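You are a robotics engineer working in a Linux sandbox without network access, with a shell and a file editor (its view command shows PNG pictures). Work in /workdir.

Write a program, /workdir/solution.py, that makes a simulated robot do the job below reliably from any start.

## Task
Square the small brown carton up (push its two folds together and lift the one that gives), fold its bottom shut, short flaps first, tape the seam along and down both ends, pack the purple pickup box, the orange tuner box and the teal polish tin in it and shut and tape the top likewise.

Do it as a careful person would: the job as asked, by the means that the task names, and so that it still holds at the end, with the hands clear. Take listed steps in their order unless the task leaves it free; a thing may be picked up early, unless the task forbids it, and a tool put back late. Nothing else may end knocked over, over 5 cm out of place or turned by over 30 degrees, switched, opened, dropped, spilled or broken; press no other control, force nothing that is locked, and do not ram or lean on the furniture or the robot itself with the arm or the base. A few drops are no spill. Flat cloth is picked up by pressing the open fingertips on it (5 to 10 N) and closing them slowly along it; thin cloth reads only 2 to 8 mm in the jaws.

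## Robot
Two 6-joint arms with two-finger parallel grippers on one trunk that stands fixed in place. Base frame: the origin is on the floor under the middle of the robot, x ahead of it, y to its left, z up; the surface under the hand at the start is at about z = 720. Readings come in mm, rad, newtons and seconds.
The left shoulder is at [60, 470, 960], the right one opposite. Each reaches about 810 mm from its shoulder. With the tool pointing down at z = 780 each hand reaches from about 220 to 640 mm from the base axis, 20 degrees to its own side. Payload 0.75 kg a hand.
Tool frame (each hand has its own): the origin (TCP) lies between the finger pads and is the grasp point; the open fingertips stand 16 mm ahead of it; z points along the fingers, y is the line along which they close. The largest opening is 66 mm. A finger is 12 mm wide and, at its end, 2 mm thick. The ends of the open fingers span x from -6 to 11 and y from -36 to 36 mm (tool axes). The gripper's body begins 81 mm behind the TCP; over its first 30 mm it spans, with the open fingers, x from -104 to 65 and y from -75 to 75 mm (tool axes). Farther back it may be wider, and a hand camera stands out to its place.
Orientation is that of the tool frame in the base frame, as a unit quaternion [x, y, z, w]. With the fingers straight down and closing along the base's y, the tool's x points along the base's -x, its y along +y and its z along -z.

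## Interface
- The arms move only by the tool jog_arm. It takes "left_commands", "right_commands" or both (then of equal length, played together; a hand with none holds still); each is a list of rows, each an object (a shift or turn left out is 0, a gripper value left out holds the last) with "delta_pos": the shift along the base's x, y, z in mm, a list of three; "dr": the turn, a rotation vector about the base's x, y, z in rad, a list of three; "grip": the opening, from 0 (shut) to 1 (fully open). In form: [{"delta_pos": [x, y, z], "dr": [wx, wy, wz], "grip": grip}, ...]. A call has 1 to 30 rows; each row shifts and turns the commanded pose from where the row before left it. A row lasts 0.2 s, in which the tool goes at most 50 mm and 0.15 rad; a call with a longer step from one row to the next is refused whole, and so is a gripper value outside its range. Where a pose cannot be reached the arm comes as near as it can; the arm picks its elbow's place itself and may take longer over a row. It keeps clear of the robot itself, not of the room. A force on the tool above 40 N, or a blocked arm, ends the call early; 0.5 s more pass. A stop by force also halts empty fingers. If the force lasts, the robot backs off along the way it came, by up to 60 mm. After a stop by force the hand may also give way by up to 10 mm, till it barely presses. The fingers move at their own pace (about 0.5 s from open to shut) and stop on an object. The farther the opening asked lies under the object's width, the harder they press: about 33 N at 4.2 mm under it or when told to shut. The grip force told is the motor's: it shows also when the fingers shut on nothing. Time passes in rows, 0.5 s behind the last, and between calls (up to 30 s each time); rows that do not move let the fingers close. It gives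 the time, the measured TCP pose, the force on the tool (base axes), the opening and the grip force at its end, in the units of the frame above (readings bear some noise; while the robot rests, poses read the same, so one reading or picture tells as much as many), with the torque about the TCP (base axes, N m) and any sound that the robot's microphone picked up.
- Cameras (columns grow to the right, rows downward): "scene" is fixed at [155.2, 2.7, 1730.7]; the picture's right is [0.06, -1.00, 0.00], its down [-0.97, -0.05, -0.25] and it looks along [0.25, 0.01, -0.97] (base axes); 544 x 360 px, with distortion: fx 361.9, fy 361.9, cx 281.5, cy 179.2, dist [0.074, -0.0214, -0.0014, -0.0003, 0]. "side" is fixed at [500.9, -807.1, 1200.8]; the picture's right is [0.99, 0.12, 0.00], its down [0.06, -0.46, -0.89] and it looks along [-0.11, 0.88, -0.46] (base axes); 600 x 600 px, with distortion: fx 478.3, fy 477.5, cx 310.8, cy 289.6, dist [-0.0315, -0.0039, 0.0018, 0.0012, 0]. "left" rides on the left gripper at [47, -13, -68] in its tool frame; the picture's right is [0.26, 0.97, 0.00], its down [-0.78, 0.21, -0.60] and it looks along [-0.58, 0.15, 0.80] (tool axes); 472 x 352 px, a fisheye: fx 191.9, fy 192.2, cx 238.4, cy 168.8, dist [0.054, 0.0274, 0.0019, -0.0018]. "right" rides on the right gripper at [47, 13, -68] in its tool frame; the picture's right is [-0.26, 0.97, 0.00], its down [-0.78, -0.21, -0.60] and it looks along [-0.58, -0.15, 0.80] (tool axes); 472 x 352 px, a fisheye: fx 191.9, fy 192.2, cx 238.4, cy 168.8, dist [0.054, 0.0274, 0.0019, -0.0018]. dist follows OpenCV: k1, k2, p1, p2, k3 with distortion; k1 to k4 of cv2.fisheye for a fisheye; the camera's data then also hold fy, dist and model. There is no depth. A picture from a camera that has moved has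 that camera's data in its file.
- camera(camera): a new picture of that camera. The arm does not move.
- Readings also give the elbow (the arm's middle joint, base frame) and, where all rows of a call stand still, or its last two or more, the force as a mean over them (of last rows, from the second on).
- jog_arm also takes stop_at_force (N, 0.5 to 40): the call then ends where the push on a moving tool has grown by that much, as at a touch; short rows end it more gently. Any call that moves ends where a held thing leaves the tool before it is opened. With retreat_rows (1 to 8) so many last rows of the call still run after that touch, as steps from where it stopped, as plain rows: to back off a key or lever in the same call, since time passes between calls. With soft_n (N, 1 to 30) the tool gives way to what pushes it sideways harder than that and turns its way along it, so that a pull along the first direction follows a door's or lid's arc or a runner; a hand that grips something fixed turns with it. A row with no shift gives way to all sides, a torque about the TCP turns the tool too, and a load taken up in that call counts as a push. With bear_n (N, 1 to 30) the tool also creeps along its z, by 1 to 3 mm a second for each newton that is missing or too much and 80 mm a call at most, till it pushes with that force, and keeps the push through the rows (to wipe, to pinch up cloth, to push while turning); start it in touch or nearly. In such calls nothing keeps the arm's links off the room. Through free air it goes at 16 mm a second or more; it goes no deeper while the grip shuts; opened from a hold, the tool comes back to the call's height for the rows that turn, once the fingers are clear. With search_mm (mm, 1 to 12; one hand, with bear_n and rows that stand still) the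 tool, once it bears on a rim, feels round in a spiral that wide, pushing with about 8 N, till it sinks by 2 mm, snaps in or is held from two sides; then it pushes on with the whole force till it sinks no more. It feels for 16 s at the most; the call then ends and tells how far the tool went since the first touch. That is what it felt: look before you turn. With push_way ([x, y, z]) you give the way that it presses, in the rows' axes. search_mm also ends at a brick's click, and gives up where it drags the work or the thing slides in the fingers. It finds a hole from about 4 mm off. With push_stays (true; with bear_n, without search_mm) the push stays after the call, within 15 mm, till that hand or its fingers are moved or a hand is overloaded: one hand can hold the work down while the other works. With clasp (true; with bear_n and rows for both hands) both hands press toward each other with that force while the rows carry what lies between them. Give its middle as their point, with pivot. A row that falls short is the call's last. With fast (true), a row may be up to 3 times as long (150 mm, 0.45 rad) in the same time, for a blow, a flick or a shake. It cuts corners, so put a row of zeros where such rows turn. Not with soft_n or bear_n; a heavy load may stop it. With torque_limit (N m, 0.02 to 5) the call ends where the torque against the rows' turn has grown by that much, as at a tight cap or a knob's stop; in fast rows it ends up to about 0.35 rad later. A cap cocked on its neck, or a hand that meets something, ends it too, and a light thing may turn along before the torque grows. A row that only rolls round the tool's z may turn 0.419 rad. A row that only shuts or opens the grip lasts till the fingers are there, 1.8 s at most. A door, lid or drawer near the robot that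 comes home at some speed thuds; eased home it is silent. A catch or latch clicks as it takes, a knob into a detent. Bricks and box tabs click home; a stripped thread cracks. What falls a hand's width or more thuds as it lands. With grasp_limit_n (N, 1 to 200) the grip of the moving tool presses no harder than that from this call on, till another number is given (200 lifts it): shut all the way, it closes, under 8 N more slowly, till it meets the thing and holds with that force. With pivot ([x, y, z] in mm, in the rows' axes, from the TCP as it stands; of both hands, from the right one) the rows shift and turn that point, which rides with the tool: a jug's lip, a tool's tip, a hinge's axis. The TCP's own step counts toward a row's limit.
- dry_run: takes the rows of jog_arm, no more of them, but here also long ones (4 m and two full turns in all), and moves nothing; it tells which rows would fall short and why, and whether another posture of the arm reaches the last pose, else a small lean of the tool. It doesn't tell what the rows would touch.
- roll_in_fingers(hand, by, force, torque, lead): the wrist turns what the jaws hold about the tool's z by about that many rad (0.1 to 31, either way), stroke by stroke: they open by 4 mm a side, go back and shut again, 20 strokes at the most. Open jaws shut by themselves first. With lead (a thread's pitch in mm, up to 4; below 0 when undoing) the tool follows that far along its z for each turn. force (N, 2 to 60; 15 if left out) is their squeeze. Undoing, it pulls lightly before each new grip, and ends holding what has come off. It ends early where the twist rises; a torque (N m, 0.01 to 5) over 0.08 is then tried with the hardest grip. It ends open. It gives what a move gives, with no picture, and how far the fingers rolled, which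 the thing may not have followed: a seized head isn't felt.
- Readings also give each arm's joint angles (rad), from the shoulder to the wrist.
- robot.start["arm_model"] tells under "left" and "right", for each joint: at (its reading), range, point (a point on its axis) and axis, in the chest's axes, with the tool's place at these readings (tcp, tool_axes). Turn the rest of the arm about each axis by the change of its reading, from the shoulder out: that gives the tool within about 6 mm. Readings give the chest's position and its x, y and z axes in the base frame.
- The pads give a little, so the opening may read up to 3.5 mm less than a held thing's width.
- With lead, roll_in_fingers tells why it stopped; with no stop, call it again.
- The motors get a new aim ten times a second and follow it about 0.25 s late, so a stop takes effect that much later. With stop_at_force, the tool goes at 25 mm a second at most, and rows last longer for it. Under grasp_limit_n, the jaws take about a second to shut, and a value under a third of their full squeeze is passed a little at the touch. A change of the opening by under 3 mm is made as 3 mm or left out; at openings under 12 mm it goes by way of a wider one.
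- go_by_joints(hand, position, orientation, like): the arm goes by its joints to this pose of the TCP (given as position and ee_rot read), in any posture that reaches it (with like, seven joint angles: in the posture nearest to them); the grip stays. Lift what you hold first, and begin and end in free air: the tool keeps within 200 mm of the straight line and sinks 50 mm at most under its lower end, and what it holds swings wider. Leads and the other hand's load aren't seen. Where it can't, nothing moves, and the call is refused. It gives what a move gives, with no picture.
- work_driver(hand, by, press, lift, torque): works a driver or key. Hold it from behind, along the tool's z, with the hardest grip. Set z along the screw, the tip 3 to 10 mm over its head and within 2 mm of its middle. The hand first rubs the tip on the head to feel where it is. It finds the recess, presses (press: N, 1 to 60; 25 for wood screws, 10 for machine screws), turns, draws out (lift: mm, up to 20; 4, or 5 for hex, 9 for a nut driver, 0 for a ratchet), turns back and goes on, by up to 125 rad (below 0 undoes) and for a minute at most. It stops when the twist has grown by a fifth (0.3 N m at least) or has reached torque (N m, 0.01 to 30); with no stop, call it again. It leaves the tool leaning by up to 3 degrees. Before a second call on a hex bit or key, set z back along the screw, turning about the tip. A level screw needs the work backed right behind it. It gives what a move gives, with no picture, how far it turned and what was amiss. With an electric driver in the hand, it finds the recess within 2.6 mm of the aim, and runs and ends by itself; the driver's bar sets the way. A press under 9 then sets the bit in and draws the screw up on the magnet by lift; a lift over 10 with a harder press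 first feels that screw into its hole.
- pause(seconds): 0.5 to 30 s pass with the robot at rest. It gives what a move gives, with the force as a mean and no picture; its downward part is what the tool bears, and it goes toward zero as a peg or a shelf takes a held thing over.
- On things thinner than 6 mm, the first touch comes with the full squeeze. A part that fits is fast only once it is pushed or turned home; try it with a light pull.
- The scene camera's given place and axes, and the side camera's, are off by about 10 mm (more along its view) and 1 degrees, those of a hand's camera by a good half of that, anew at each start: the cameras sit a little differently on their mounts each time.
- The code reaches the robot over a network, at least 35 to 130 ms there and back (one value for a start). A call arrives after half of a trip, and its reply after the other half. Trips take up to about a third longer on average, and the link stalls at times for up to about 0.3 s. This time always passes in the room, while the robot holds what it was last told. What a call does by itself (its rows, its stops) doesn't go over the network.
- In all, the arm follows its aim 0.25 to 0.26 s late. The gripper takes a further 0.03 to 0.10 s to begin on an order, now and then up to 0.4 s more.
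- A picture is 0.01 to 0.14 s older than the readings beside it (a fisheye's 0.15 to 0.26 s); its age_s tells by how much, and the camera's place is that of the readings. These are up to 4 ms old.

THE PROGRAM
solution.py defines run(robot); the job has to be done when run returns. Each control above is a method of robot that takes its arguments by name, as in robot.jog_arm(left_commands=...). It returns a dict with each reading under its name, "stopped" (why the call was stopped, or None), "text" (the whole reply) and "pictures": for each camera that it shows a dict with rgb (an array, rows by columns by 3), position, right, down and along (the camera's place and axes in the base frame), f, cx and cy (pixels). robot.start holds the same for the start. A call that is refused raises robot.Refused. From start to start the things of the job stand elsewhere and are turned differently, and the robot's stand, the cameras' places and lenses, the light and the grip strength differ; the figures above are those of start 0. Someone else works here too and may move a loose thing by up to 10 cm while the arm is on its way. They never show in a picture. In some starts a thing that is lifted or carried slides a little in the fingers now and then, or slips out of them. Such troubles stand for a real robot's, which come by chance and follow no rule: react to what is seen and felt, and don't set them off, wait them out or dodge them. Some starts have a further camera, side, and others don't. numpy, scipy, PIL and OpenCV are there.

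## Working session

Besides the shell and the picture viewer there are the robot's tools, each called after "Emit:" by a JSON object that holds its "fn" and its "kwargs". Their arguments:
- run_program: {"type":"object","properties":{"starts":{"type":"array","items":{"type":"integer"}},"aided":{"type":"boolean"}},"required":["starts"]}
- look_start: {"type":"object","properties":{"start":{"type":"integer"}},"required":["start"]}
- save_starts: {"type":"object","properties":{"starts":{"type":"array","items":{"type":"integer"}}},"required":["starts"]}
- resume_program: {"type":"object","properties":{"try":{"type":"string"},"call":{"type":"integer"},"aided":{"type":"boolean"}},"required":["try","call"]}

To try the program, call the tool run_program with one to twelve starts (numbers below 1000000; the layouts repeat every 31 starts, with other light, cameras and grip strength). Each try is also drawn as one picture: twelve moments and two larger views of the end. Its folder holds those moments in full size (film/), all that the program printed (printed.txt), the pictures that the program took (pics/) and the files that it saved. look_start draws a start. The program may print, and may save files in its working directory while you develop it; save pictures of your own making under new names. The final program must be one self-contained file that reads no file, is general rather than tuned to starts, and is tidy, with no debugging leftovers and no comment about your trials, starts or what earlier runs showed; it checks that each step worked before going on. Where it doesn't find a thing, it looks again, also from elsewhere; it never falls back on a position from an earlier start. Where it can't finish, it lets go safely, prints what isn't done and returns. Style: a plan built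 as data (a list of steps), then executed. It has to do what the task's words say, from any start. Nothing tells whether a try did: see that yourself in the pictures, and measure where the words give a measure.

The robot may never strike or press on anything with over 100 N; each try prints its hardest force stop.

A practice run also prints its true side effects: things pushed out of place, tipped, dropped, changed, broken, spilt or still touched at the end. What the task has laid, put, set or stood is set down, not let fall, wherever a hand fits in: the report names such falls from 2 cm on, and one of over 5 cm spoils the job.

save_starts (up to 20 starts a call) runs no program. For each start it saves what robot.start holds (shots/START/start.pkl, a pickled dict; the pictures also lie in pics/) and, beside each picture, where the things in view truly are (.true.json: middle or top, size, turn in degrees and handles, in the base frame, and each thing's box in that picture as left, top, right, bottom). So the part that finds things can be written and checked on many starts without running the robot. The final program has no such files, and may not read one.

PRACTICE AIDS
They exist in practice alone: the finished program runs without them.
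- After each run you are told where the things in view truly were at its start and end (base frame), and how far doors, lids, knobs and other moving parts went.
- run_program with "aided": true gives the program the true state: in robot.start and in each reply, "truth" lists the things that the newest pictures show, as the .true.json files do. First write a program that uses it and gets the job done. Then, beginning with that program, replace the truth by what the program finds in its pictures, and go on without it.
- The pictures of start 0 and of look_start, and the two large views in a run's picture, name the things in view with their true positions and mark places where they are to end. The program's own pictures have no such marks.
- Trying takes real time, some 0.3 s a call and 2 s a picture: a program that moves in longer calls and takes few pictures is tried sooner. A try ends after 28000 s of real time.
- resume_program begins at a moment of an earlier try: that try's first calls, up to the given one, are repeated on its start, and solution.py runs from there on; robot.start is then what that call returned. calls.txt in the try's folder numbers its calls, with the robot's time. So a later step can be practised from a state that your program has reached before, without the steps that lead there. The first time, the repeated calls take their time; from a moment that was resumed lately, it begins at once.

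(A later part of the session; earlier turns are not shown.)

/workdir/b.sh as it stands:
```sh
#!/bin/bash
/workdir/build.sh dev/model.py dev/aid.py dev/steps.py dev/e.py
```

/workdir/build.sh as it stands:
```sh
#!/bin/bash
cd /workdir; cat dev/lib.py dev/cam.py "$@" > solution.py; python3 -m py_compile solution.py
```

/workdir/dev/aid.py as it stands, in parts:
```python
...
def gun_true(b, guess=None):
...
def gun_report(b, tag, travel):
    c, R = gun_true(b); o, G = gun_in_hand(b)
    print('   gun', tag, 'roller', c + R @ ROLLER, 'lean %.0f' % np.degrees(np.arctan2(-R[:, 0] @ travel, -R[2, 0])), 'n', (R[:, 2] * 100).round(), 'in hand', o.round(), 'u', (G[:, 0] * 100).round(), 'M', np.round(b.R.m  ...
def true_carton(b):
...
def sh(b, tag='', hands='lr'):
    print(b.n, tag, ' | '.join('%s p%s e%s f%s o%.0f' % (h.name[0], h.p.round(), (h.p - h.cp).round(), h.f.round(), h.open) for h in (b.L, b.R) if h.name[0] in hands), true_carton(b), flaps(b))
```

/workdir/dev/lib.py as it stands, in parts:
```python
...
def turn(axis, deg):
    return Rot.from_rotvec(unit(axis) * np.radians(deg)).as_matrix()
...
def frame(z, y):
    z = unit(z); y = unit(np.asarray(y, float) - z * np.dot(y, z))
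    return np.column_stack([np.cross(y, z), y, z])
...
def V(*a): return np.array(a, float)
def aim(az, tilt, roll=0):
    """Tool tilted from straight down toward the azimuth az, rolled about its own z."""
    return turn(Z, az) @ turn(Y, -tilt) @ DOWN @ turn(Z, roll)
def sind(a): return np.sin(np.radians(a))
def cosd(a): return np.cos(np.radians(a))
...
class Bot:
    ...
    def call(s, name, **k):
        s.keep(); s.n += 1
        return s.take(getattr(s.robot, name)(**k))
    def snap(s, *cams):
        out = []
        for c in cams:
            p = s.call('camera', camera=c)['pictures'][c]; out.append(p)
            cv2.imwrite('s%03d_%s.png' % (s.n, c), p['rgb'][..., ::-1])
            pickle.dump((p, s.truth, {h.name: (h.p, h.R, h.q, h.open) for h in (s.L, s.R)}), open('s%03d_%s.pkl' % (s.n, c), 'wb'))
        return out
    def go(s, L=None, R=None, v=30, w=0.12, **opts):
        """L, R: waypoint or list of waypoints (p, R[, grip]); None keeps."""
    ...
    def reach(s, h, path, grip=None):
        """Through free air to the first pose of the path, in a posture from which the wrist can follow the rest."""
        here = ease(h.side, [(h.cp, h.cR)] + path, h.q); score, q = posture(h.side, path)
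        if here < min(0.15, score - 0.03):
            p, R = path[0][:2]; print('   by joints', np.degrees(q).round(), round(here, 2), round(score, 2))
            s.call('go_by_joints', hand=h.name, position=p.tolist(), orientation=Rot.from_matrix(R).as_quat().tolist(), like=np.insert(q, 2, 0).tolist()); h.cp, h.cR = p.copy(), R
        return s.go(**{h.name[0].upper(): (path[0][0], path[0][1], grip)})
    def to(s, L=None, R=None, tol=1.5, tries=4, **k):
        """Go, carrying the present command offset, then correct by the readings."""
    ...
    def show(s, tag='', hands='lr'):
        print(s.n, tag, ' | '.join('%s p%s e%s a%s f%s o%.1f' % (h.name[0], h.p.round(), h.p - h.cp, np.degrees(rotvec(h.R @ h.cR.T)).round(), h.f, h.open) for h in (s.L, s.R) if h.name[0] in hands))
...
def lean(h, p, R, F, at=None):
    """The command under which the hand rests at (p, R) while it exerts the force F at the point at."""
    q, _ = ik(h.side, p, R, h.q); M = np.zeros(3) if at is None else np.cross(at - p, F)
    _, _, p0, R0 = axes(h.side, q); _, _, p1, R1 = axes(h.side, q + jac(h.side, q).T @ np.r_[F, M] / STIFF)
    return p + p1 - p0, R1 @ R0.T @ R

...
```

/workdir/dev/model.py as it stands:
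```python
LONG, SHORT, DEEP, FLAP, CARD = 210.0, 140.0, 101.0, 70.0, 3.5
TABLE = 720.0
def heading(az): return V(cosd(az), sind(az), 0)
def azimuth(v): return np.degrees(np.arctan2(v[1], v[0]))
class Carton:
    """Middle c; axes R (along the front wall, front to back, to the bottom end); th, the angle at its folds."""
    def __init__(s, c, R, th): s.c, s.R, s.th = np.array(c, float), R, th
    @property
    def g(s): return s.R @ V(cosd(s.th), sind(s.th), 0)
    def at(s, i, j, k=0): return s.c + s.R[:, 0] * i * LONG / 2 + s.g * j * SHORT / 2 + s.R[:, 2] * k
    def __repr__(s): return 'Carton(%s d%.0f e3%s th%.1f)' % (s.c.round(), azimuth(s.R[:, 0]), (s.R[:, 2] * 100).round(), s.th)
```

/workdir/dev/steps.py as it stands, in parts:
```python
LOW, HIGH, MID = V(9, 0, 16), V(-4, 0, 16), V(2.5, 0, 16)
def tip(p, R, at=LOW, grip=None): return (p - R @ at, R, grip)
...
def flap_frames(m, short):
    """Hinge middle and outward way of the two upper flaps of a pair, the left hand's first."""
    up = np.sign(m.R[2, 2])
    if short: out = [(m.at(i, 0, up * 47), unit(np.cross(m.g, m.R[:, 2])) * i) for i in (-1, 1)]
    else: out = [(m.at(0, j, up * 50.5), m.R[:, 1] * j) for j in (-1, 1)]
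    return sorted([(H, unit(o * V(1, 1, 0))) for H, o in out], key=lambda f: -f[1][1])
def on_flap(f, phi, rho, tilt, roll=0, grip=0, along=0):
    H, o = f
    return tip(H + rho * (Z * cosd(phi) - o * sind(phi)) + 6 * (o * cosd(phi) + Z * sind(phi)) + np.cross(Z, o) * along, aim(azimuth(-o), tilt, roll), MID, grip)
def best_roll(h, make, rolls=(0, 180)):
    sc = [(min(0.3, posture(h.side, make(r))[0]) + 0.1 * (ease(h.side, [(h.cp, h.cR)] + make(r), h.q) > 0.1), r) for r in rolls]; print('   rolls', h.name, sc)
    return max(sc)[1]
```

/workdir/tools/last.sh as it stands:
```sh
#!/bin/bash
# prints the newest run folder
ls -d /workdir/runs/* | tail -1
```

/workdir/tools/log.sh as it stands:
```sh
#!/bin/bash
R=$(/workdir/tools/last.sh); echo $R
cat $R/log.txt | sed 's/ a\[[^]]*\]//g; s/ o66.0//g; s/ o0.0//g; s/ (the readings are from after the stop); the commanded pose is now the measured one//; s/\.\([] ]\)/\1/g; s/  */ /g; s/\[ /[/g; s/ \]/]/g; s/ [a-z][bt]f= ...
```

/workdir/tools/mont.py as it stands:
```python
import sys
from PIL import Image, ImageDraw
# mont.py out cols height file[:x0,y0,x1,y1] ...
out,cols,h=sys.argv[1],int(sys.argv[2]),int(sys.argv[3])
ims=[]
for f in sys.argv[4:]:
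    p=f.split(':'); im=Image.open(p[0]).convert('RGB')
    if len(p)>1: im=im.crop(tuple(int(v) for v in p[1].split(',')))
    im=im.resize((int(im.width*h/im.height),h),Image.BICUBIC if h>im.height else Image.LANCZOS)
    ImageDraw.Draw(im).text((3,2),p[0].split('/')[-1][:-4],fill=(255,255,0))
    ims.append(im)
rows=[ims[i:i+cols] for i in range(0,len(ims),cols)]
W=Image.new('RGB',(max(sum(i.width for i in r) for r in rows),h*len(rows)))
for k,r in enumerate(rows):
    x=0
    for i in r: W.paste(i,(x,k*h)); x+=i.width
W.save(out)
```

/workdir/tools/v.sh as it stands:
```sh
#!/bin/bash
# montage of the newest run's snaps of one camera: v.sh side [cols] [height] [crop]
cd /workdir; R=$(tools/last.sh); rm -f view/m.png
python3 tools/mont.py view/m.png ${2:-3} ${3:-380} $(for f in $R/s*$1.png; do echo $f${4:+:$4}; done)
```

View /workdir/view/m.png

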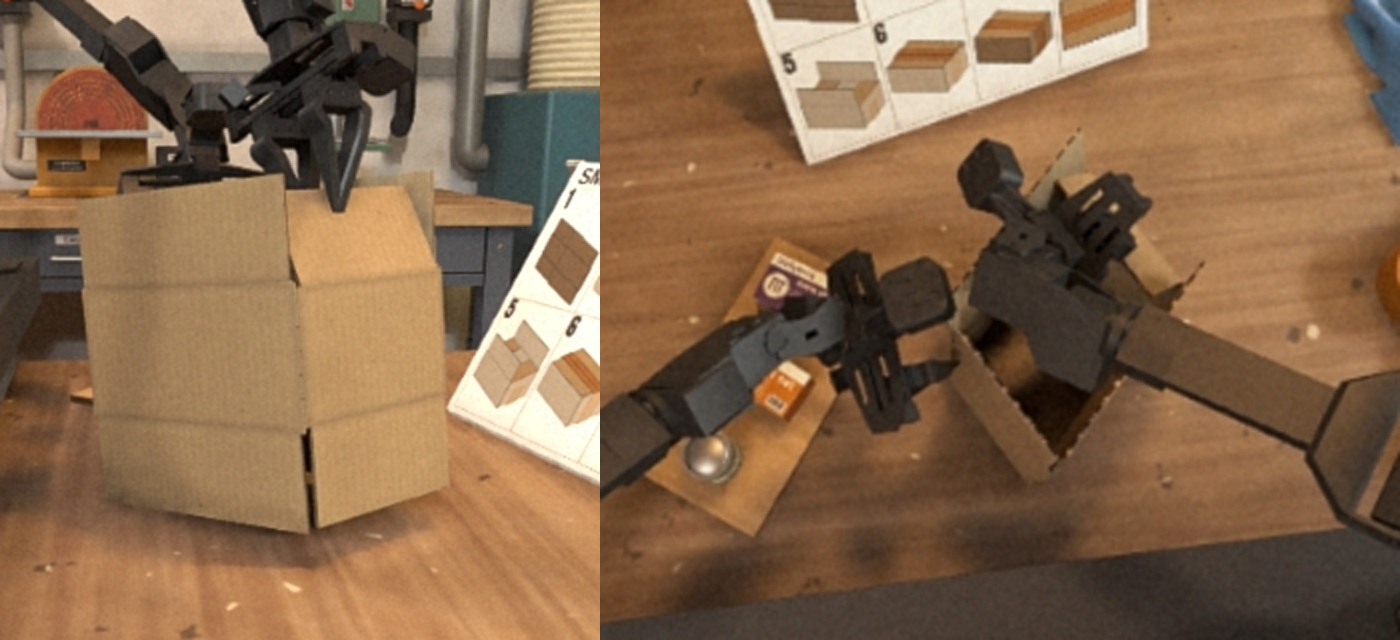

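```bash
cd /workdir; cat >> dev/steps.py <<'E'
def park(b, h):
    k = h.name[0].upper(); b.go(**{k: (h.cp * V(1, 1, 0) + Z * max(h.cp[2], 1030), None)})
    b.reach(h, [(V(330, 260 * h.side, 1040), aim(-45 * h.side, 15))])
def start_flap(b, h, m, f, to=42):
    H, o = f; Rg = frame(-Z, o * np.sign(o @ h.R[:, 1])); p = H + Z * 52; k = h.name[0].upper()
    b.go(**{k: (p + Z * 40, Rg, 0.5)}); b.to(**{k: (p, Rg)}, v=12, tol=2, tries=2); b.go(**{k: (None, None, 0)}); sh(b, 'pinched', 'r')
    p0, R0 = h.p, h.R; H = p0 * V(1, 1, 0) + Z * H[2]; ax = np.cross(o, Z)
    def at(phi, F): T = turn(ax, phi); return lean(h, H + T @ (p0 - H), T @ R0, -Z * F, H)
    b.go(**{k: [at(phi, 3) for phi in np.linspace(0, to + 6, 6)]}, w=0.06); sh(b, 'bent', 'r'); b.call('pause', seconds=2)
    b.go(**{k: [at(to - 10, 1), at(to - 20, 0)]}, w=0.06); b.go(**{k: (None, None, 0.6)}); sh(b, 'open', 'r'); b.go(**{k: (h.p - h.R[:, 2] * 80, None)}, v=15); sh(b, 'free', 'r')
E
cat > dev/e.py <<'E'
RESUME=(24,65)
def main(b):
    L, R = b.L, b.R; b.go(L=(L.cp + Y * 60, None)); park(b, L); m = true_carton(b)
    start_flap(b, R, m, flap_frames(m, True)[1])
    m = true_carton(b); fl = flap_frames(m, True)
    def path(f, roll, phis): return [on_flap(f, p, 55, np.interp(p, (0, 90, 125), (45, 30, 18)), roll) for p in phis]
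    def whole(f, roll): p = path(f, roll, [-30, 0, 45, 90, 125]); return [(p[0][0] + Z * 70, p[0][1])] + p
    rolls = [0, 180]
    for h, f, r in zip((L, R), fl, rolls): b.reach(h, whole(f, r), 0)
    def sweep(phis): b.go(L=path(fl[0], rolls[0], phis), R=path(fl[1], rolls[1], phis), v=10); sh(b, 'phi%d' % phis[-1])
    b.to(L=path(fl[0], rolls[0], [-30])[0], R=path(fl[1], rolls[1], [-30])[0], tries=2); sh(b, 'start')
    sweep([-15, 0, 15, 30]); sweep([45, 60]); b.snap('side'); sweep([75, 90]); b.snap('side','scene'); sweep([100, 110]); b.snap('side')
    sweep([120, 130]); b.snap('side', 'scene'); b.call('pause', seconds=5); sweep([120, 110, 100, 90, 75, 60]); b.snap('side')
E
./b.sh
```

```text
(no output)
```

Emit:
{"fn": "resume_program", "kwargs": {"try": "024_start8", "call": 65, "aided": true}}

```text
start 8: the program ran to its end; ended at 208 s after 31 calls; force stops 1, the hardest at 42 N; side effects: order carton right bottom is still touched; picture: runs/027_start8/film.png
truly, at the start (base frame, mm): small brown carton middle [357.0, -88.0, 722.0], turned -96.0 degrees; purple pickup box middle [477.0, 131.0, 749.0], turned -122.0 degrees; small brown carton inside top [313.0, -84.0, 793.0], turned -96.0 degrees; orange tuner box middle [399.0, 186.0, 751.0], turned -129.0 degrees; teal polish tin middle [322.0, 241.0, 754.0], turned -125.0 degrees; order board middle [399.0, 186.0, 724.0], turned -125.0 degrees; small brown carton left wall middle [361.0, -53.0, 728.0], turned to 2.0 degrees (shut 90.0, open 0.0); small brown carton left bottom flap middle [279.0, -45.0, 728.0], turned to 0.0 degrees (shut 90.0, open 0.0); small brown carton front bottom flap middle [271.0, -79.0, 722.0], turned to 0.0 degrees (shut 90.0, open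 0.0); small brown carton left top flap middle [443.0, -62.0, 728.0], turned to 0.0 degrees (shut 90.0, open 0.0); small brown carton front top flap middle [443.0, -98.0, 722.0], turned to 0.0 degrees (shut 90.0, open 0.0); small brown carton back wall middle [342.0, -227.0, 731.0], turned to 178.0 degrees (shut 90.0, open 0.0); small brown carton back bottom flap middle [256.0, -218.0, 731.0], turned to 0.0 degrees (shut 90.0, open 0.0); small brown carton back top flap middle [428.0, -237.0, 731.0], turned to 0.0 degrees (shut 90.0, open 0.0); small brown carton right wall middle [338.0, -263.0, 724.0], turned to 2.0 degrees (shut 90.0, open 0.0); small brown carton right bottom flap middle [256.0, -254.0, 724.0], turned to -0.0 degrees (shut 90.0, open 0.0)
truly, at the end (base frame, mm): small brown carton middle [349.0, -159.0, 841.0], turned -50.0 degrees; purple pickup box middle [477.0, 131.0, 749.0], turned -122.0 degrees; small brown carton inside top [404.0, -113.0, 886.0], turned -50.0 degrees; orange tuner box middle [399.0, 186.0, 751.0], turned -129.0 degrees; teal polish tin middle [322.0, 241.0, 754.0], turned -125.0 degrees; small brown carton left bottom flap middle [359.0, -61.0, 897.0], turned to 75.2 degrees (shut 90.0, open 0.0); small brown carton right bottom flap middle [456.0, -173.0, 906.0], turned to 60.2 degrees (shut 90.0, open 0.0); small brown carton left wall middle [338.0, -33.0, 841.0], turned to 87.4 degrees (shut 90.0, open 0.0); small brown carton back bottom flap middle [463.0, -72.0, 928.0], turned to 0.6 degrees (shut 90.0, open 0.0); small brown carton front bottom flap middle [350.0, -159.0, 928.0], turned to 1.0 degrees (shut 90.0, open 0.0); small brown carton right wall middle [475.0, -197.0, 841.0], turned to 87.4 degrees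 (shut 90.0, open 0.0); small brown carton back wall middle [463.0, -72.0, 841.0], turned to 92.6 degrees (shut 90.0, open 0.0); small brown carton left top flap middle [338.0, -33.0, 759.0], turned to -0.0 degrees (shut 90.0, open 0.0); small brown carton right top flap middle [475.0, -197.0, 759.0], turned to 0.0 degrees (shut 90.0, open 0.0); small brown carton back top flap middle [463.0, -72.0, 755.0], turned to 1.0 degrees (shut 90.0, open 0.0); small brown carton front top flap middle [349.0, -159.0, 755.0], turned to -0.4 degrees (shut 90.0, open 0.0)
truly, parts that move: small brown carton left wall turns from 90 (shut) to 0 (open) degrees: 2 at the start, 2 to 87.4 on the way, 87.4 at the end; small brown carton left bottom flap turns from 90 (shut) to 0 (open) degrees: 0 at the start, 0 to 128.3 on the way, 75.2 at the end; small brown carton front bottom flap turns from 90 (shut) to 0 (open) degrees: 0 at the start, -4.8 to 1.4 on the way, 1 at the end; small brown carton left top flap turns from 90 (shut) to 0 (open) degrees: 0 at the start, 0 to 0 on the way, -0 at the end; small brown carton front top flap turns from 90 (shut) to 0 (open) degrees: 0 at the start, -2 to 4.1 on the way, -0.4 at the end; small brown carton back wall turns from 90 (shut) to 0 (open) degrees: 178 at the start, 92.6 to 178 on the way, 92.6 at the end; small brown carton back bottom flap turns from 90 (shut) to 0 (open) degrees: 0 at the start, -7.6 to 0.6 on the way, 0.6 at the end; small brown carton back top flap turns from 90 (shut) to 0 (open) degrees: 0 at the start, -3.3 to 5.8 on the way, 1 at the end
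```

```bash
cd /workdir; tools/log.sh; tools/v.sh side 3 380 140,100,500,420
```

```text
/workdir/runs/027_start8

72 pinched r p[471 -194 936] e[-1 -1 -8] f[-4 -2 0] o2 Carton([396 -109 843] d-47 e3[1 -1 100] th77.4) ft=1 lb=1 rb=-2
73 bent r p[453 -163 931] e[4 2 15] f[-0 -1 19] o2 Carton([402 -107 845] d-53 e3[2 -3 100] th83.7) kb=-3 kt=-3 ft=4 lb=1 rb=48
76 open r p[461 -180 929] e[0 -0 -3] f[-0 0 1] o40 Carton([406 -103 841] d-54 e3[0 0 100] th84.1) kb=-2 lb=1 rb=24
77 free r p[446 -155 995] e[-0 -1 -8] f[-3 -4 -2] o40 Carton([406 -103 841] d-54 e3[0 0 100] th84.1) kb=-2 lb=1 rb=24
 by joints [14 34 60 43 99 75] 0.06 0.42
82 start l p[324 20 944] e[4 -0 0] f[-1 -1 1] o0 | r p[489 -227 938] e[-3 -0 -8] f[-5 -1 -0] o0 Carton([406 -103 841] d-54 e3[0 0 100] th84.1) kb=-2 lb=1 rb=24
83 phi30 l p[350 -29 948] e[-0 1 -5] f[-4 6 1] o0 | r p[470 -191 933] e[8 -12 -17] f[7 -1 1] o0 Carton([411 -121 841] d-49 e3[0 -0 100] th82.8) kb=-2 lb=10 rb=35
84 phi60 l p[362 -50 934] e[-0 0 -2] f[-5 10 4] o0 | r p[469 -182 924] e[18 -24 -9] f[6 -5 6] o0 Carton([415 -127 841] d-46 e3[0 0 100] th82.2) kb=-7 kt=2 fb=-3 lb=38 rb=54
86 phi90 l p[377 -59 920] e[8 2 11] f[-5 12 12] o0 | r p[469 -177 911] e[24 -28 4] f[4 -8 12] o0 Carton([421 -127 841] d-46 e3[0 0 100] th85.4) kb=-8 kt=5 fb=-5 ft=-2 lb=67 rb=73
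89 phi110 l p[377 -62 897] e[8 -1 6] f[-1 2 6] o0 | r p[466 -170 901] e[21 -21 12] f[5 -7 22] o0 Carton([422 -126 841] d-45 e3[0 0 100] th87.2) kb=-1 kt=6 ft=-2 lb=116 rb=88
 ! 91 stopped in row 2 (right hand): the force on the tool passed its limit at 42 N []
91 phi130 l p[374 -62 892] e[0 0 0] f[0 -4 3] o0 | r p[469 -168 900] e[0 0 0] f[-0 0 3] o0 Carton([423 -125 841] d-46 e3[0 0 100] th87.2) kt=6 fb=1 ft=-2 lb=128 rb=90
95 phi60 l p[363 -49 924] e[0 1 -11] f[3 -4 -1] o0 | r p[450 -158 928] e[-1 -0 -5] f[-2 -1 -1] o0 Carton([406 -116 841] d-50 e3[0 -0 100] th87.4) lb=75 rb=60
```

View /workdir/view/m.png

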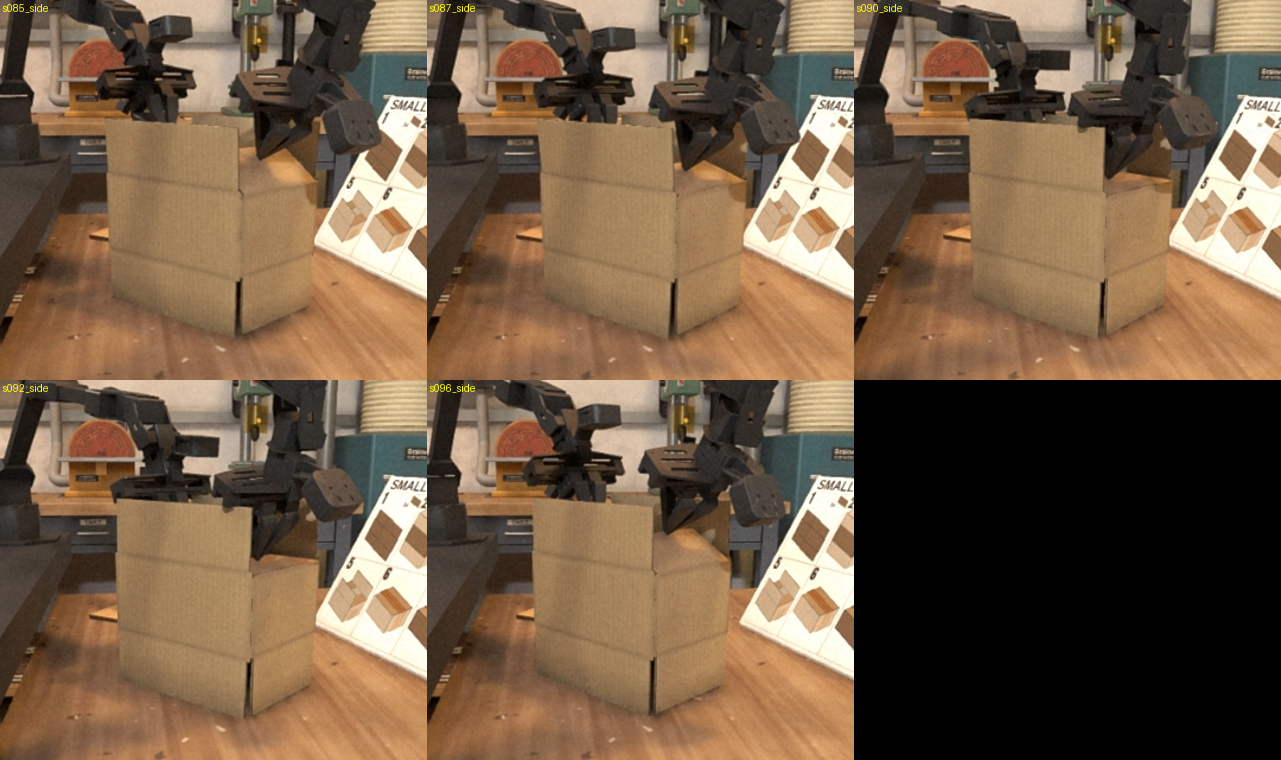

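```bash
cd /workdir
cat >> dev/steps.py <<'E'
def take_gun(b):
    h = b.R; c, G = gun_true(b); az = azimuth(G[:, 0]); p = c + G @ V(-39, -18, 0); p[2] = 743; Rg = aim(az, 10); b.mem['gun'] = (c, G)
    b.reach(h, [(p + Z * 130, Rg), (p, Rg)], 0.85); b.go(R=(p + Z * 45, Rg)); b.to(R=(p, Rg), v=10, tol=2, tries=3); b.go(R=(None, None, 0)); b.show('gun', 'r')
    b.go(R=(h.cp + Z * 50, None), v=10); b.go(R=(h.cp + Z * 150, None)); gun_report(b, 'lifted', X)
E
cat > dev/e.py <<'E'
RESUME=(27,96)
def main(b):
    L, R = b.L, b.R; b.go(L=(L.cp + Z * 110, None), R=(R.cp + Z * 110, None)); sh(b, 'up')
    m = true_carton(b); fl = flap_frames(m, False)
    def path(f, roll, phis): return [on_flap(f, p, 45, np.interp(p, (0, 90, 125), (55, 45, 40)), roll) for p in phis]
    def whole(f, roll): p = path(f, roll, [-40, 0, 45, 90, 110]); return [(p[0][0] + Z * 90, p[0][1])] + p
    rolls = [best_roll(h, lambda r: whole(f, r)) for h, f in zip((L, R), fl)]
    park(b, R)
    for h, f, r in zip((L, R), fl, rolls): b.reach(h, whole(f, r), 0)
    def sweep(phis): b.go(L=path(fl[0], rolls[0], phis), R=path(fl[1], rolls[1], phis), v=10); sh(b, 'phi%d' % phis[-1])
    b.to(L=path(fl[0], rolls[0], [-40])[0], R=path(fl[1], rolls[1], [-40])[0], tries=2); sh(b, 'start'); b.snap('side')
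    sweep([-15, 0, 15, 30]); sweep([45, 60]); b.snap('side'); sweep([75, 90]); b.snap('side','scene'); sweep([100]); b.snap('side')
    b.call('pause', seconds=5); b.go(L=(L.cp + Z * 90, None), R=(R.cp + Z * 90, None)); sh(b, 'free'); b.snap('side')
    park(b, L); park(b, R); take_gun(b); b.snap('side')
E
./b.sh
```

```text
(no output)
```

Emit:
{"fn": "resume_program", "kwargs": {"try": "027_start8", "call": 96, "aided": true}}

```text
start 8: the program ran to its end; ended at 250 s after 32 calls; force stops 1, the hardest at 42 N; side effects: tape gun is still touched; picture: runs/028_start8/film.png
truly, at the start (base frame, mm): small brown carton middle [357.0, -88.0, 722.0], turned -96.0 degrees; purple pickup box middle [477.0, 131.0, 749.0], turned -122.0 degrees; small brown carton inside top [313.0, -84.0, 793.0], turned -96.0 degrees; orange tuner box middle [399.0, 186.0, 751.0], turned -129.0 degrees; teal polish tin middle [322.0, 241.0, 754.0], turned -125.0 degrees; order board middle [399.0, 186.0, 724.0], turned -125.0 degrees; small brown carton left wall middle [361.0, -53.0, 728.0], turned to 2.0 degrees (shut 90.0, open 0.0); small brown carton left bottom flap middle [279.0, -45.0, 728.0], turned to 0.0 degrees (shut 90.0, open 0.0); small brown carton front bottom flap middle [271.0, -79.0, 722.0], turned to 0.0 degrees (shut 90.0, open 0.0); small brown carton left top flap middle [443.0, -62.0, 728.0], turned to 0.0 degrees (shut 90.0, open 0.0); small brown carton front top flap middle [443.0, -98.0, 722.0], turned to 0.0 degrees (shut 90.0, open 0.0); small brown carton back wall middle [342.0, -227.0, 731.0], turned to 178.0 degrees (shut 90.0, open 0.0); small brown carton back bottom flap middle [256.0, -218.0, 731.0],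 turned to 0.0 degrees (shut 90.0, open 0.0); small brown carton back top flap middle [428.0, -237.0, 731.0], turned to 0.0 degrees (shut 90.0, open 0.0); small brown carton right wall middle [338.0, -263.0, 724.0], turned to 2.0 degrees (shut 90.0, open 0.0); small brown carton right bottom flap middle [256.0, -254.0, 724.0], turned to -0.0 degrees (shut 90.0, open 0.0)
truly, at the end (base frame, mm): small brown carton middle [349.0, -159.0, 841.0], turned -50.0 degrees; purple pickup box middle [477.0, 131.0, 749.0], turned -122.0 degrees; small brown carton inside top [404.0, -113.0, 886.0], turned -50.0 degrees; orange tuner box middle [399.0, 186.0, 751.0], turned -129.0 degrees; teal polish tin middle [322.0, 241.0, 754.0], turned -125.0 degrees; red tape gun middle [375.0, -536.0, 917.0], turned -19.0 degrees; order board middle [399.0, 186.0, 724.0], turned -125.0 degrees; small brown carton left bottom flap middle [358.0, -61.0, 897.0], turned to 75.1 degrees (shut 90.0, open 0.0); small brown carton left wall middle [337.0, -33.0, 841.0], turned to 87.4 degrees (shut 90.0, open 0.0); small brown carton back bottom flap middle [463.0, -72.0, 928.0], turned to 0.6 degrees (shut 90.0, open 0.0); small brown carton front bottom flap middle [349.0, -159.0, 928.0], turned to 1.0 degrees (shut 90.0, open 0.0); small brown carton right wall middle [475.0, -197.0, 841.0], turned to 87.4 degrees (shut 90.0, open 0.0); small brown carton right bottom flap middle [457.0, -175.0, 910.0], turned to 52.2 degrees (shut 90.0, open 0.0); small brown carton left top flap middle [337.0, -33.0, 759.0], turned to -0.0 degrees (shut 90.0, open 0.0); blue flannel middle [680.0, -601.0, 737.0], its own corners [[650.0, -528.0, 721.0], [606.0, -628.0, 722.0], [703.0, -697.0, 727.0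], [754.0, -521.0, 723.0]], 30% lying open; small brown carton back wall middle [463.0, -71.0, 841.0], turned to 92.6 degrees (shut 90.0, open 0.0)
truly, parts that move: small brown carton left wall turns from 90 (shut) to 0 (open) degrees: 2 at the start, 2 to 87.4 on the way, 87.4 at the end; small brown carton left bottom flap turns from 90 (shut) to 0 (open) degrees: 0 at the start, 0 to 128.3 on the way, 75.1 at the end; small brown carton front bottom flap turns from 90 (shut) to 0 (open) degrees: 0 at the start, -4.8 to 1.4 on the way, 1 at the end; small brown carton left top flap turns from 90 (shut) to 0 (open) degrees: 0 at the start, 0 to 0 on the way, -0 at the end; small brown carton front top flap turns from 90 (shut) to 0 (open) degrees: 0 at the start, -2 to 4.1 on the way, -0.4 at the end; small brown carton back wall turns from 90 (shut) to 0 (open) degrees: 178 at the start, 92.6 to 178 on the way, 92.6 at the end; small brown carton back bottom flap turns from 90 (shut) to 0 (open) degrees: 0 at the start, -7.6 to 0.6 on the way, 0.6 at the end; small brown carton back top flap turns from 90 (shut) to 0 (open) degrees: 0 at the start, -3.3 to 5.8 on the way, 1 at the end
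```

```bash
cd /workdir; tools/log.sh; tools/v.sh side 3 380 100,60,540,480
```

```text
/workdir/runs/028_start8

97 up l p[363 -51 1029] e[0 -1 -16] f[1 -0 -1] o0 | r p[453 -156 1031] e[2 2 -11] f[2 0 -1] o0 Carton([406 -115 841] d-50 e3[0 -0 100] th87.4) lb=75 rb=52
 rolls left [(np.float64(-1.16641813525741), 0), (np.float64(-1.1631067057275606), 180)]
 rolls right [(np.float64(0.3163399464955329), 0), (np.float64(0.22998052018824988), 180)]
 ? ik left margin -1.16 jump 0.24 [35.8 64.7 11.3 57.4 109.5 93.8] [498.2 -41.6 1019.6]
 ! 100 None ['left hand out of reach, approached as far as the arm can: row 5 (row 5: the arm is stretched; short by 6.0 mm and 0.087 rad)']
 ? ik left margin -1.00 jump 0.12 [35.8 71.8 11.3 55.5 105.6 87.6] [498.2 -41.6 929.6]
 ! 102 None ['left hand out of reach, approached as far as the arm can: row 1 (row 1: the arm is stretched; short by 9.0 mm and 0.105 rad)']
102 start l p[393 -48 1041] e[0 0 0] f[-2 2 -1] o0 | r p[319 -187 1023] e[3 -0 5] f[0 0 1] o0 Carton([406 -115 841] d-50 e3[0 -0 100] th87.4) lb=75 rb=52
 ? ik left margin -0.98 jump 0.09 [37.1 70.9 11.3 55.8 105.1 89.1] [485.9 -51.9 940.9]
 ! 104 None ['left hand out of reach, approached as far as the arm can: row 1 (row 1: the arm is stretched; short by 8.0 mm and 0.105 rad)']
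104 phi30 l p[394 -47 1033] e[0 0 0] f[2 -2 2] o0 | r p[319 -186 1020] e[2 -1 7] f[-0 -0 1] o0 Carton([406 -115 841] d-50 e3[0 -0 100] th87.4) lb=75 rb=52
 ? ik left margin -0.89 jump 0.11 [41.7 70 11.3 50.8 101.9 91.5] [450.9 -81.3 936.3]
 ! 105 None ['left hand out of reach, approached as far as the arm can: row 1 (row 1: the arm is stretched; short by 8.0 mm and 0.105 rad)']
105 phi60 l p[394 -46 1033] e[0 0 0] f[0 -1 0] o0 | r p[320 -183 1013] e[1 -0 5] f[-1 0 1] o0 Carton([406 -115 841] d-50 e3[0 -0 100] th87.4) lb=75 rb=52
 ? ik left margin -0.85 jump 0.10 [43.6 70.7 11.3 47.2 100.1 91.5] [439.6 -90.8 918.4]
 ! 107 None ['left hand out of reach, approached as far as the arm can: row 1 (row 1: the arm is stretched; short by 8.0 mm and 0.105 rad)']
107 phi90 l p[393 -46 1031] e[0 0 0] f[-0 1 0] o0 | r p[323 -182 1003] e[-1 -2 1] f[-2 -1 -0] o0 Carton([406 -115 841] d-50 e3[0 -0 100] th87.4) lb=75 rb=52
 ? ik left margin -0.82 jump 0.09 [44.6 71.6 11.3 44 98.9 91] [436.5 -93.4 899.8]
 ! 110 None ['left hand out of reach, approached as far as the arm can: row 1 (row 1: the arm is stretched; short by 9.0 mm and 0.087 rad)']
110 phi100 l p[394 -46 1035] e[0 0 0] f[0 -0 -1] o0 | r p[326 -179 996] e[-1 -2 1] f[-0 -1 -0] o0 Carton([406 -115 841] d-50 e3[0 -0 100] th87.4) lb=75 rb=52
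 ? ik left margin -0.49 jump 0.07 [54.1 46.1 11.3 9.5 102.5 22.1] [393.9 -46.3 1124.8]
 ! 113 None ['left hand out of reach, approached as far as the arm can: row 1 (row 1: the arm is stretched; short by 28.0 mm and 0.0 rad)']
113 free l p[393 -45 1034] e[0 0 0] f[-1 -0 0] o0 | r p[328 -178 1019] e[0 -1 -6] f[1 0 -2] o0 Carton([406 -115 841] d-50 e3[0 -0 100] th87.4) lb=75 rb=52
 ? ik left margin -0.05 jump 0.00 [54.1 50.9 16.1 9.3 93.3 20.5] [393.4 -45.3 1033.9]
 by joints [37 -13 109 2 69 -9] -0.05 0.7
125 gun r p[333 -538 742] e[-2 2.9 7.6] f[-1.9 0.7 2] o22.2
 gun lifted roller [476.5 -625.1 848.4] lean -62 n [40 -22 89] in hand [-155 -44 99] u [-82 -5 56] M [-2 20 -2]
```

View /workdir/view/m.png

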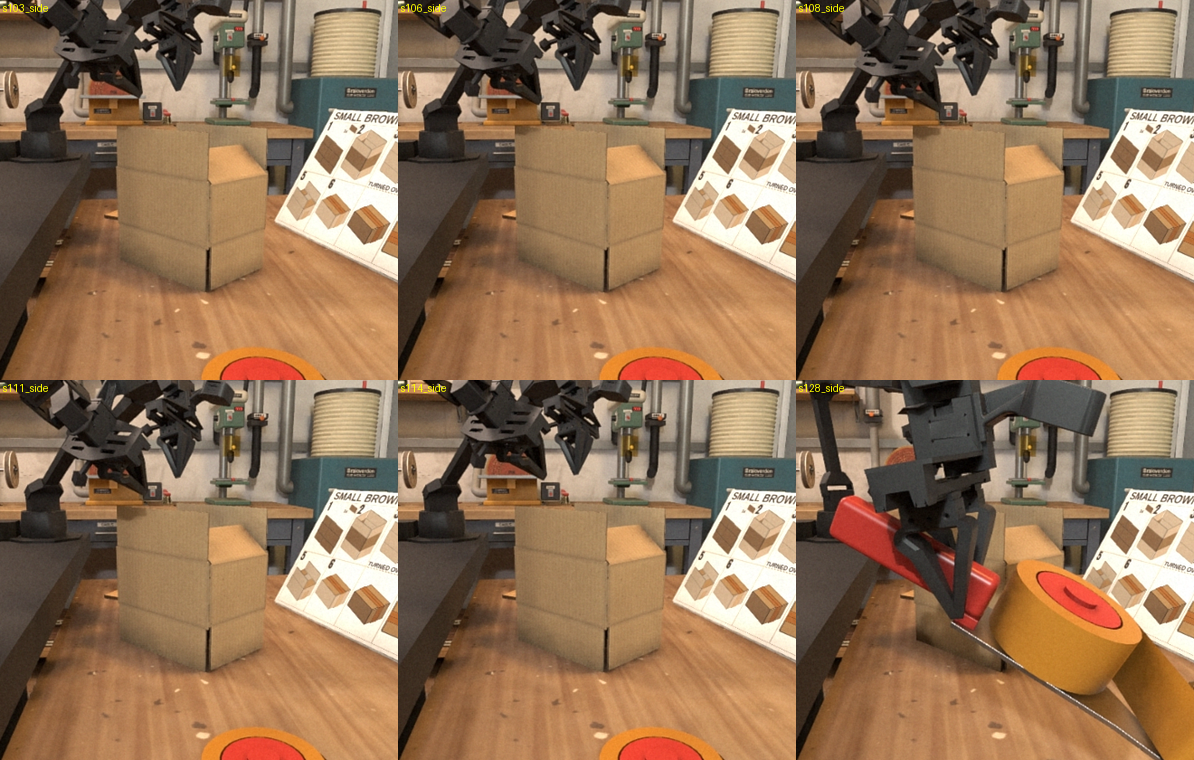

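```bash
cd /workdir; cat > dev/e.py <<'E'
RESUME=(28,97)
def main(b):
    L, R = b.L, b.R
    m = true_carton(b); fl = flap_frames(m, False); e = -m.R[:, 0] * 45
    def path(f, az, roll, phis):
        H, o = f
        return [tip(H + e + 45 * (Z * cosd(p) - o * sind(p)) + 6 * (o * cosd(p) + Z * sind(p)), aim(az, np.interp(p, (0, 90), (50, 45)), roll), MID, 0) for p in phis]
    def whole(f, az, roll): p = path(f, az, roll, [-40, 0, 45, 90, 110]); return [(p[0][0] + Z * 90, p[0][1])] + p
    azs = [-100, 50]; rolls = [best_roll(h, lambda r: whole(f, az, r)) for h, f, az in zip((L, R), fl, azs)]
    park(b, R)
    for h, f, az, r in zip((L, R), fl, azs, rolls): b.reach(h, whole(f, az, r), 0)
    def both(phis): return dict(L=path(fl[0], azs[0], rolls[0], phis), R=path(fl[1], azs[1], rolls[1], phis))
    def sweep(phis): b.go(**both(phis), v=10); sh(b, 'phi%d' % phis[-1])
    b.to(**{k: v[0] for k, v in both([-40]).items()}, tries=2); sh(b, 'start'); b.snap('side')
    sweep([-15, 0, 15, 30]); sweep([45, 60]); b.snap('side'); sweep([75, 90]); b.snap('side','scene'); sweep([100]); b.snap('side')
    b.call('pause', seconds=5); b.go(L=(L.cp + Z * 90, None), R=(R.cp + Z * 90, None)); sh(b, 'free'); b.snap('side')
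    park(b, L); park(b, R); take_gun(b); b.snap('side')
E
./b.sh
```

```text
(no output)
```

Emit:
{"fn": "resume_program", "kwargs": {"try": "028_start8", "call": 97, "aided": true}}

```text
start 8: the program ran to its end; ended at 256 s after 32 calls; force stops 0; side effects: tape gun is still touched; picture: runs/029_start8/film.png
truly, at the start (base frame, mm): small brown carton middle [357.0, -88.0, 722.0], turned -96.0 degrees; purple pickup box middle [477.0, 131.0, 749.0], turned -122.0 degrees; small brown carton inside top [313.0, -84.0, 793.0], turned -96.0 degrees; orange tuner box middle [399.0, 186.0, 751.0], turned -129.0 degrees; teal polish tin middle [322.0, 241.0, 754.0], turned -125.0 degrees; order board middle [399.0, 186.0, 724.0], turned -125.0 degrees; small brown carton left wall middle [361.0, -53.0, 728.0], turned to 2.0 degrees (shut 90.0, open 0.0); small brown carton left bottom flap middle [279.0, -45.0, 728.0], turned to 0.0 degrees (shut 90.0, open 0.0); small brown carton front bottom flap middle [271.0, -79.0, 722.0], turned to 0.0 degrees (shut 90.0, open 0.0); small brown carton left top flap middle [443.0, -62.0, 728.0], turned to 0.0 degrees (shut 90.0, open 0.0); small brown carton front top flap middle [443.0, -98.0, 722.0], turned to 0.0 degrees (shut 90.0, open 0.0); small brown carton back wall middle [342.0, -227.0, 731.0], turned to 178.0 degrees (shut 90.0, open 0.0); small brown carton back bottom flap middle [256.0, -218.0, 731.0], turned to 0.0 degrees (shut 90.0, open 0.0); small brown carton back top flap middle [428.0, -237.0, 731.0], turned to 0.0 degrees (shut 90.0, open 0.0); small brown carton right wall middle [338.0, -263.0, 724.0], turned to 2.0 degrees (shut 90.0, open 0.0); small brown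 carton right bottom flap middle [256.0, -254.0, 724.0], turned to -0.0 degrees (shut 90.0, open 0.0)
truly, at the end (base frame, mm): small brown carton middle [426.0, -74.0, 861.0], turned -62.0 degrees; purple pickup box middle [477.0, 131.0, 749.0], turned -122.0 degrees; small brown carton inside top [494.0, -50.0, 905.0], turned -62.0 degrees; orange tuner box middle [399.0, 186.0, 751.0], turned -129.0 degrees; teal polish tin middle [322.0, 241.0, 754.0], turned -125.0 degrees; red tape gun middle [375.0, -536.0, 918.0], turned -17.0 degrees; small brown carton left wall middle [443.0, 49.0, 884.0], turned to 87.5 degrees (shut 90.0, open 0.0); small brown carton left bottom flap middle [462.0, 7.0, 932.0], turned to 74.5 degrees (shut 90.0, open 0.0); small brown carton left top flap middle [435.0, 65.0, 804.0], turned to 1.1 degrees (shut 90.0, open 0.0); order board middle [399.0, 186.0, 724.0], turned -125.0 degrees; small brown carton back bottom flap middle [564.0, -30.0, 945.0], turned to -0.8 degrees (shut 90.0, open 0.0); small brown carton back wall middle [556.0, -13.0, 861.0], turned to 92.5 degrees (shut 90.0, open 0.0); small brown carton front bottom flap middle [435.0, -91.0, 945.0], turned to 1.1 degrees (shut 90.0, open 0.0); blue flannel middle [680.0, -601.0, 737.0], its own corners [[650.0, -528.0, 721.0], [606.0, -628.0, 722.0], [703.0, -697.0, 727.0], [754.0, -521.0, 723.0]], 30% lying open; small brown carton back top flap middle [547.0, 4.0, 777.0], turned to 1.2 degrees (shut 90.0, open 0.0)
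truly, parts that move: small brown carton left wall turns from 90 (shut) to 0 (open) degrees: 2 at the start, 2 to 91.2 on the way, 87.5 at the end; small brown carton left bottom flap turns from 90 (shut) to 0 (open) degrees: 0 at the start, 0 to 75.2 on the way, 74.5 at the end; small brown carton front bottom flap turns from 90 (shut) to 0 (open) degrees: 0 at the start, 0 to 6.2 on the way, 1.1 at the end; small brown carton left top flap turns from 90 (shut) to 0 (open) degrees: 0 at the start, 0 to 1.1 on the way, 1.1 at the end; small brown carton front top flap turns from 90 (shut) to 0 (open) degrees: 0 at the start, -2.2 to 1.4 on the way, 1.4 at the end; small brown carton back wall turns from 90 (shut) to 0 (open) degrees: 178 at the start, 88.8 to 178 on the way, 92.5 at the end; small brown carton back bottom flap turns from 90 (shut) to 0 (open) degrees: 0 at the start, -0.8 to 6.2 on the way, -0.8 at the end; small brown carton back top flap turns from 90 (shut) to 0 (open) degrees: 0 at the start, 0 to 8.6 on the way, 1.2 at the end
```

```bash
cd /workdir; tools/log.sh; tools/v.sh side 3 340 100,60,540,480
```

```text
/workdir/runs/029_start8

 rolls left [(np.float64(0.39856244953243614), 0), (np.float64(0.4), 180)]
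 rolls right [(np.float64(-0.2510992169195554), 0), (np.float64(-0.30370390014327886), 180)]
 by joints [37 39 52 47 69 107] 0.13 0.33
 ? ik right margin 0.60 jump 1.16 [56.9 -8 140.4 -112.4 5.7 117] [288.8 -152.8 934.7]
 ? ik right margin 0.58 jump 1.08 [57.6 -6.8 141.4 -126.7 7.3 131.9] [285.5 -152.5 925.9]
 ! 104 None ["right hand out of reach, approached as far as the arm can: row 1 (row 1: the arm can't take that pose from this posture; short by 5.0 mm and 0.0 rad)"]
104 start l p[459 -1 926] e[-3 3 -12] f[-3 2 1] o0 | r p[291 -154 940] e[0 0 0] f[-1 0 2] o0 Carton([406 -115 841] d-50 e3[0 -0 100] th87.4) lb=75 rb=52
106 phi30 l p[445 -16 920] e[23 19 -23] f[6 3 1] o0 | r p[316 -120 938] e[-11 0 -8] f[-7 -6 2] o0 Carton([409 -112 844] d-52 e3[3 2 100] th88.6) kb=3 fb=6 lb=75 rb=52
107 phi60 l p[459 -10 916] e[51 38 -12] f[13 4 4] o0 | r p[324 -106 922] e[-19 2 -11] f[-13 -10 4] o0 Carton([419 -103 844] d-55 e3[3 2 100] th88.6) kb=3 kt=6 fb=6 lb=75 rb=52
109 phi90 l p[466 -9 912] e[66 45 5] f[11 8 7] o0 | r p[326 -98 899] e[-24 3 -12] f[-14 -12 4] o0 Carton([424 -99 841] d-60 e3[0 0 100] th91.2) kb=6 kt=7 fb=3 lb=75 rb=52
112 phi100 l p[469 -9 912] e[69 45 12] f[11 12 14] o0 | r p[329 -96 896] e[-21 5 -7] f[-16 -13 9] o0 Carton([427 -98 841] d-61 e3[0 0 100] th91.1) kb=6 kt=9 fb=2 ft=-2 lb=75 rb=52
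115 free l p[473 -6 983] e[73 48 -6] f[2 -0 -2] o0 | r p[330 -94 975] e[-20 7 -18] f[0 1 -2] o0 Carton([438 -82 894] d-65 e3[-19 -13 97] th89.7) kt=1 fb=2 ft=-1 lb=75 rb=52
126 gun r p[324 -538 741] e[-24.4 10.8 -3.2] f[-0.1 0.4 0] o22.2
 gun lifted roller [490 -623.5 871.4] lean -65 n [45 12 89] in hand [-176 -42 81] u [-86 -5 51] M [1 24 -1]
```

View /workdir/view/m.png

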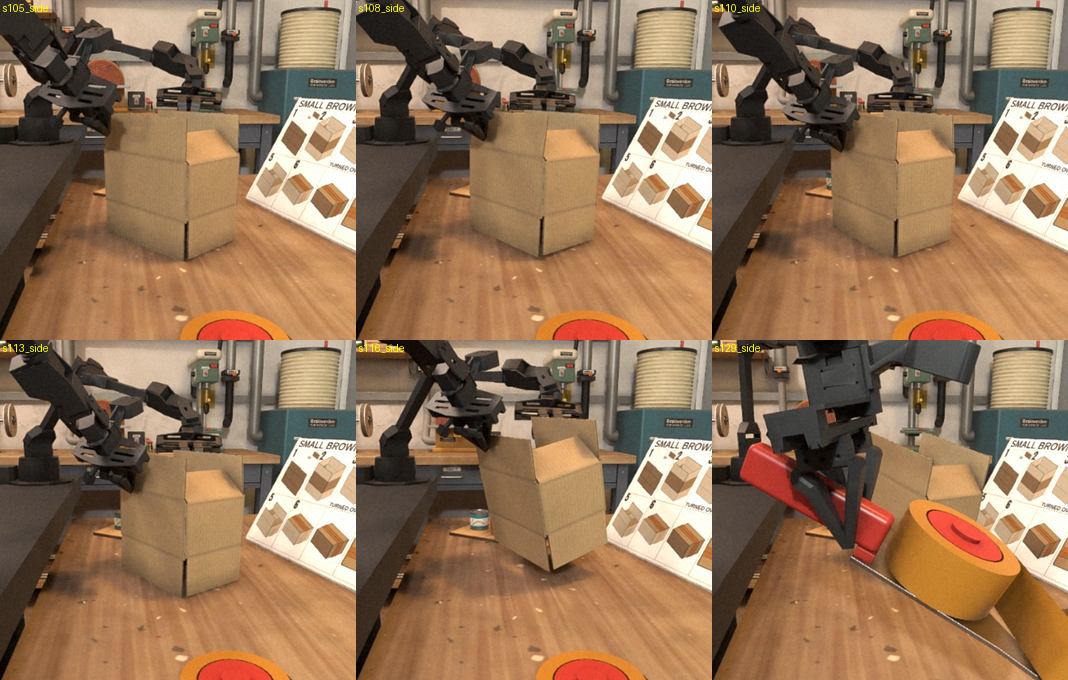

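```bash
cd /workdir
cat > dev/e.py <<'E'
RESUME=(28,97)
def main(b):
    L, R = b.L, b.R
    m = true_carton(b); fl = flap_frames(m, True)
    def path(f, roll, phis): return [on_flap(f, p, 36, np.interp(p, (0, 90, 125), (40, 25, 20)), roll) for p in phis]
    def whole(f, roll): p = path(f, roll, [45, 90, 140]); return [(p[0][0] + Z * 90, p[0][1])] + p
    rolls = [best_roll(h, lambda r: whole(f, r), (90, -90)) for h, f in zip((L, R), fl)]
    for h, f, r in zip((L, R), fl, rolls): b.reach(h, whole(f, r), 0)
    def both(phis): return dict(L=path(fl[0], rolls[0], phis), R=path(fl[1], rolls[1], phis))
    def sweep(phis): b.go(**both(phis), v=8); sh(b, 'phi%d' % phis[-1])
    def free(): b.go(**{k: (v[0][0] + Z * 15, v[0][1]) for k, v in both([55]).items()}, v=10); sh(b, 'free')
    sweep([45]); sweep([60, 75, 90, 105, 120]); b.snap('side'); free()
    for t in (10, 30):
        sweep([75, 90, 105, 120]); b.call('pause', seconds=t); sh(b, 'held'); free()
    sweep([75, 90, 105, 120, 135]); free(); sweep([75, 90, 105, 120, 135, 150]); b.snap('side'); free(); b.call('pause', seconds=20); sh(b, 'later')
E
./b.sh
```

```text
(no output)
```

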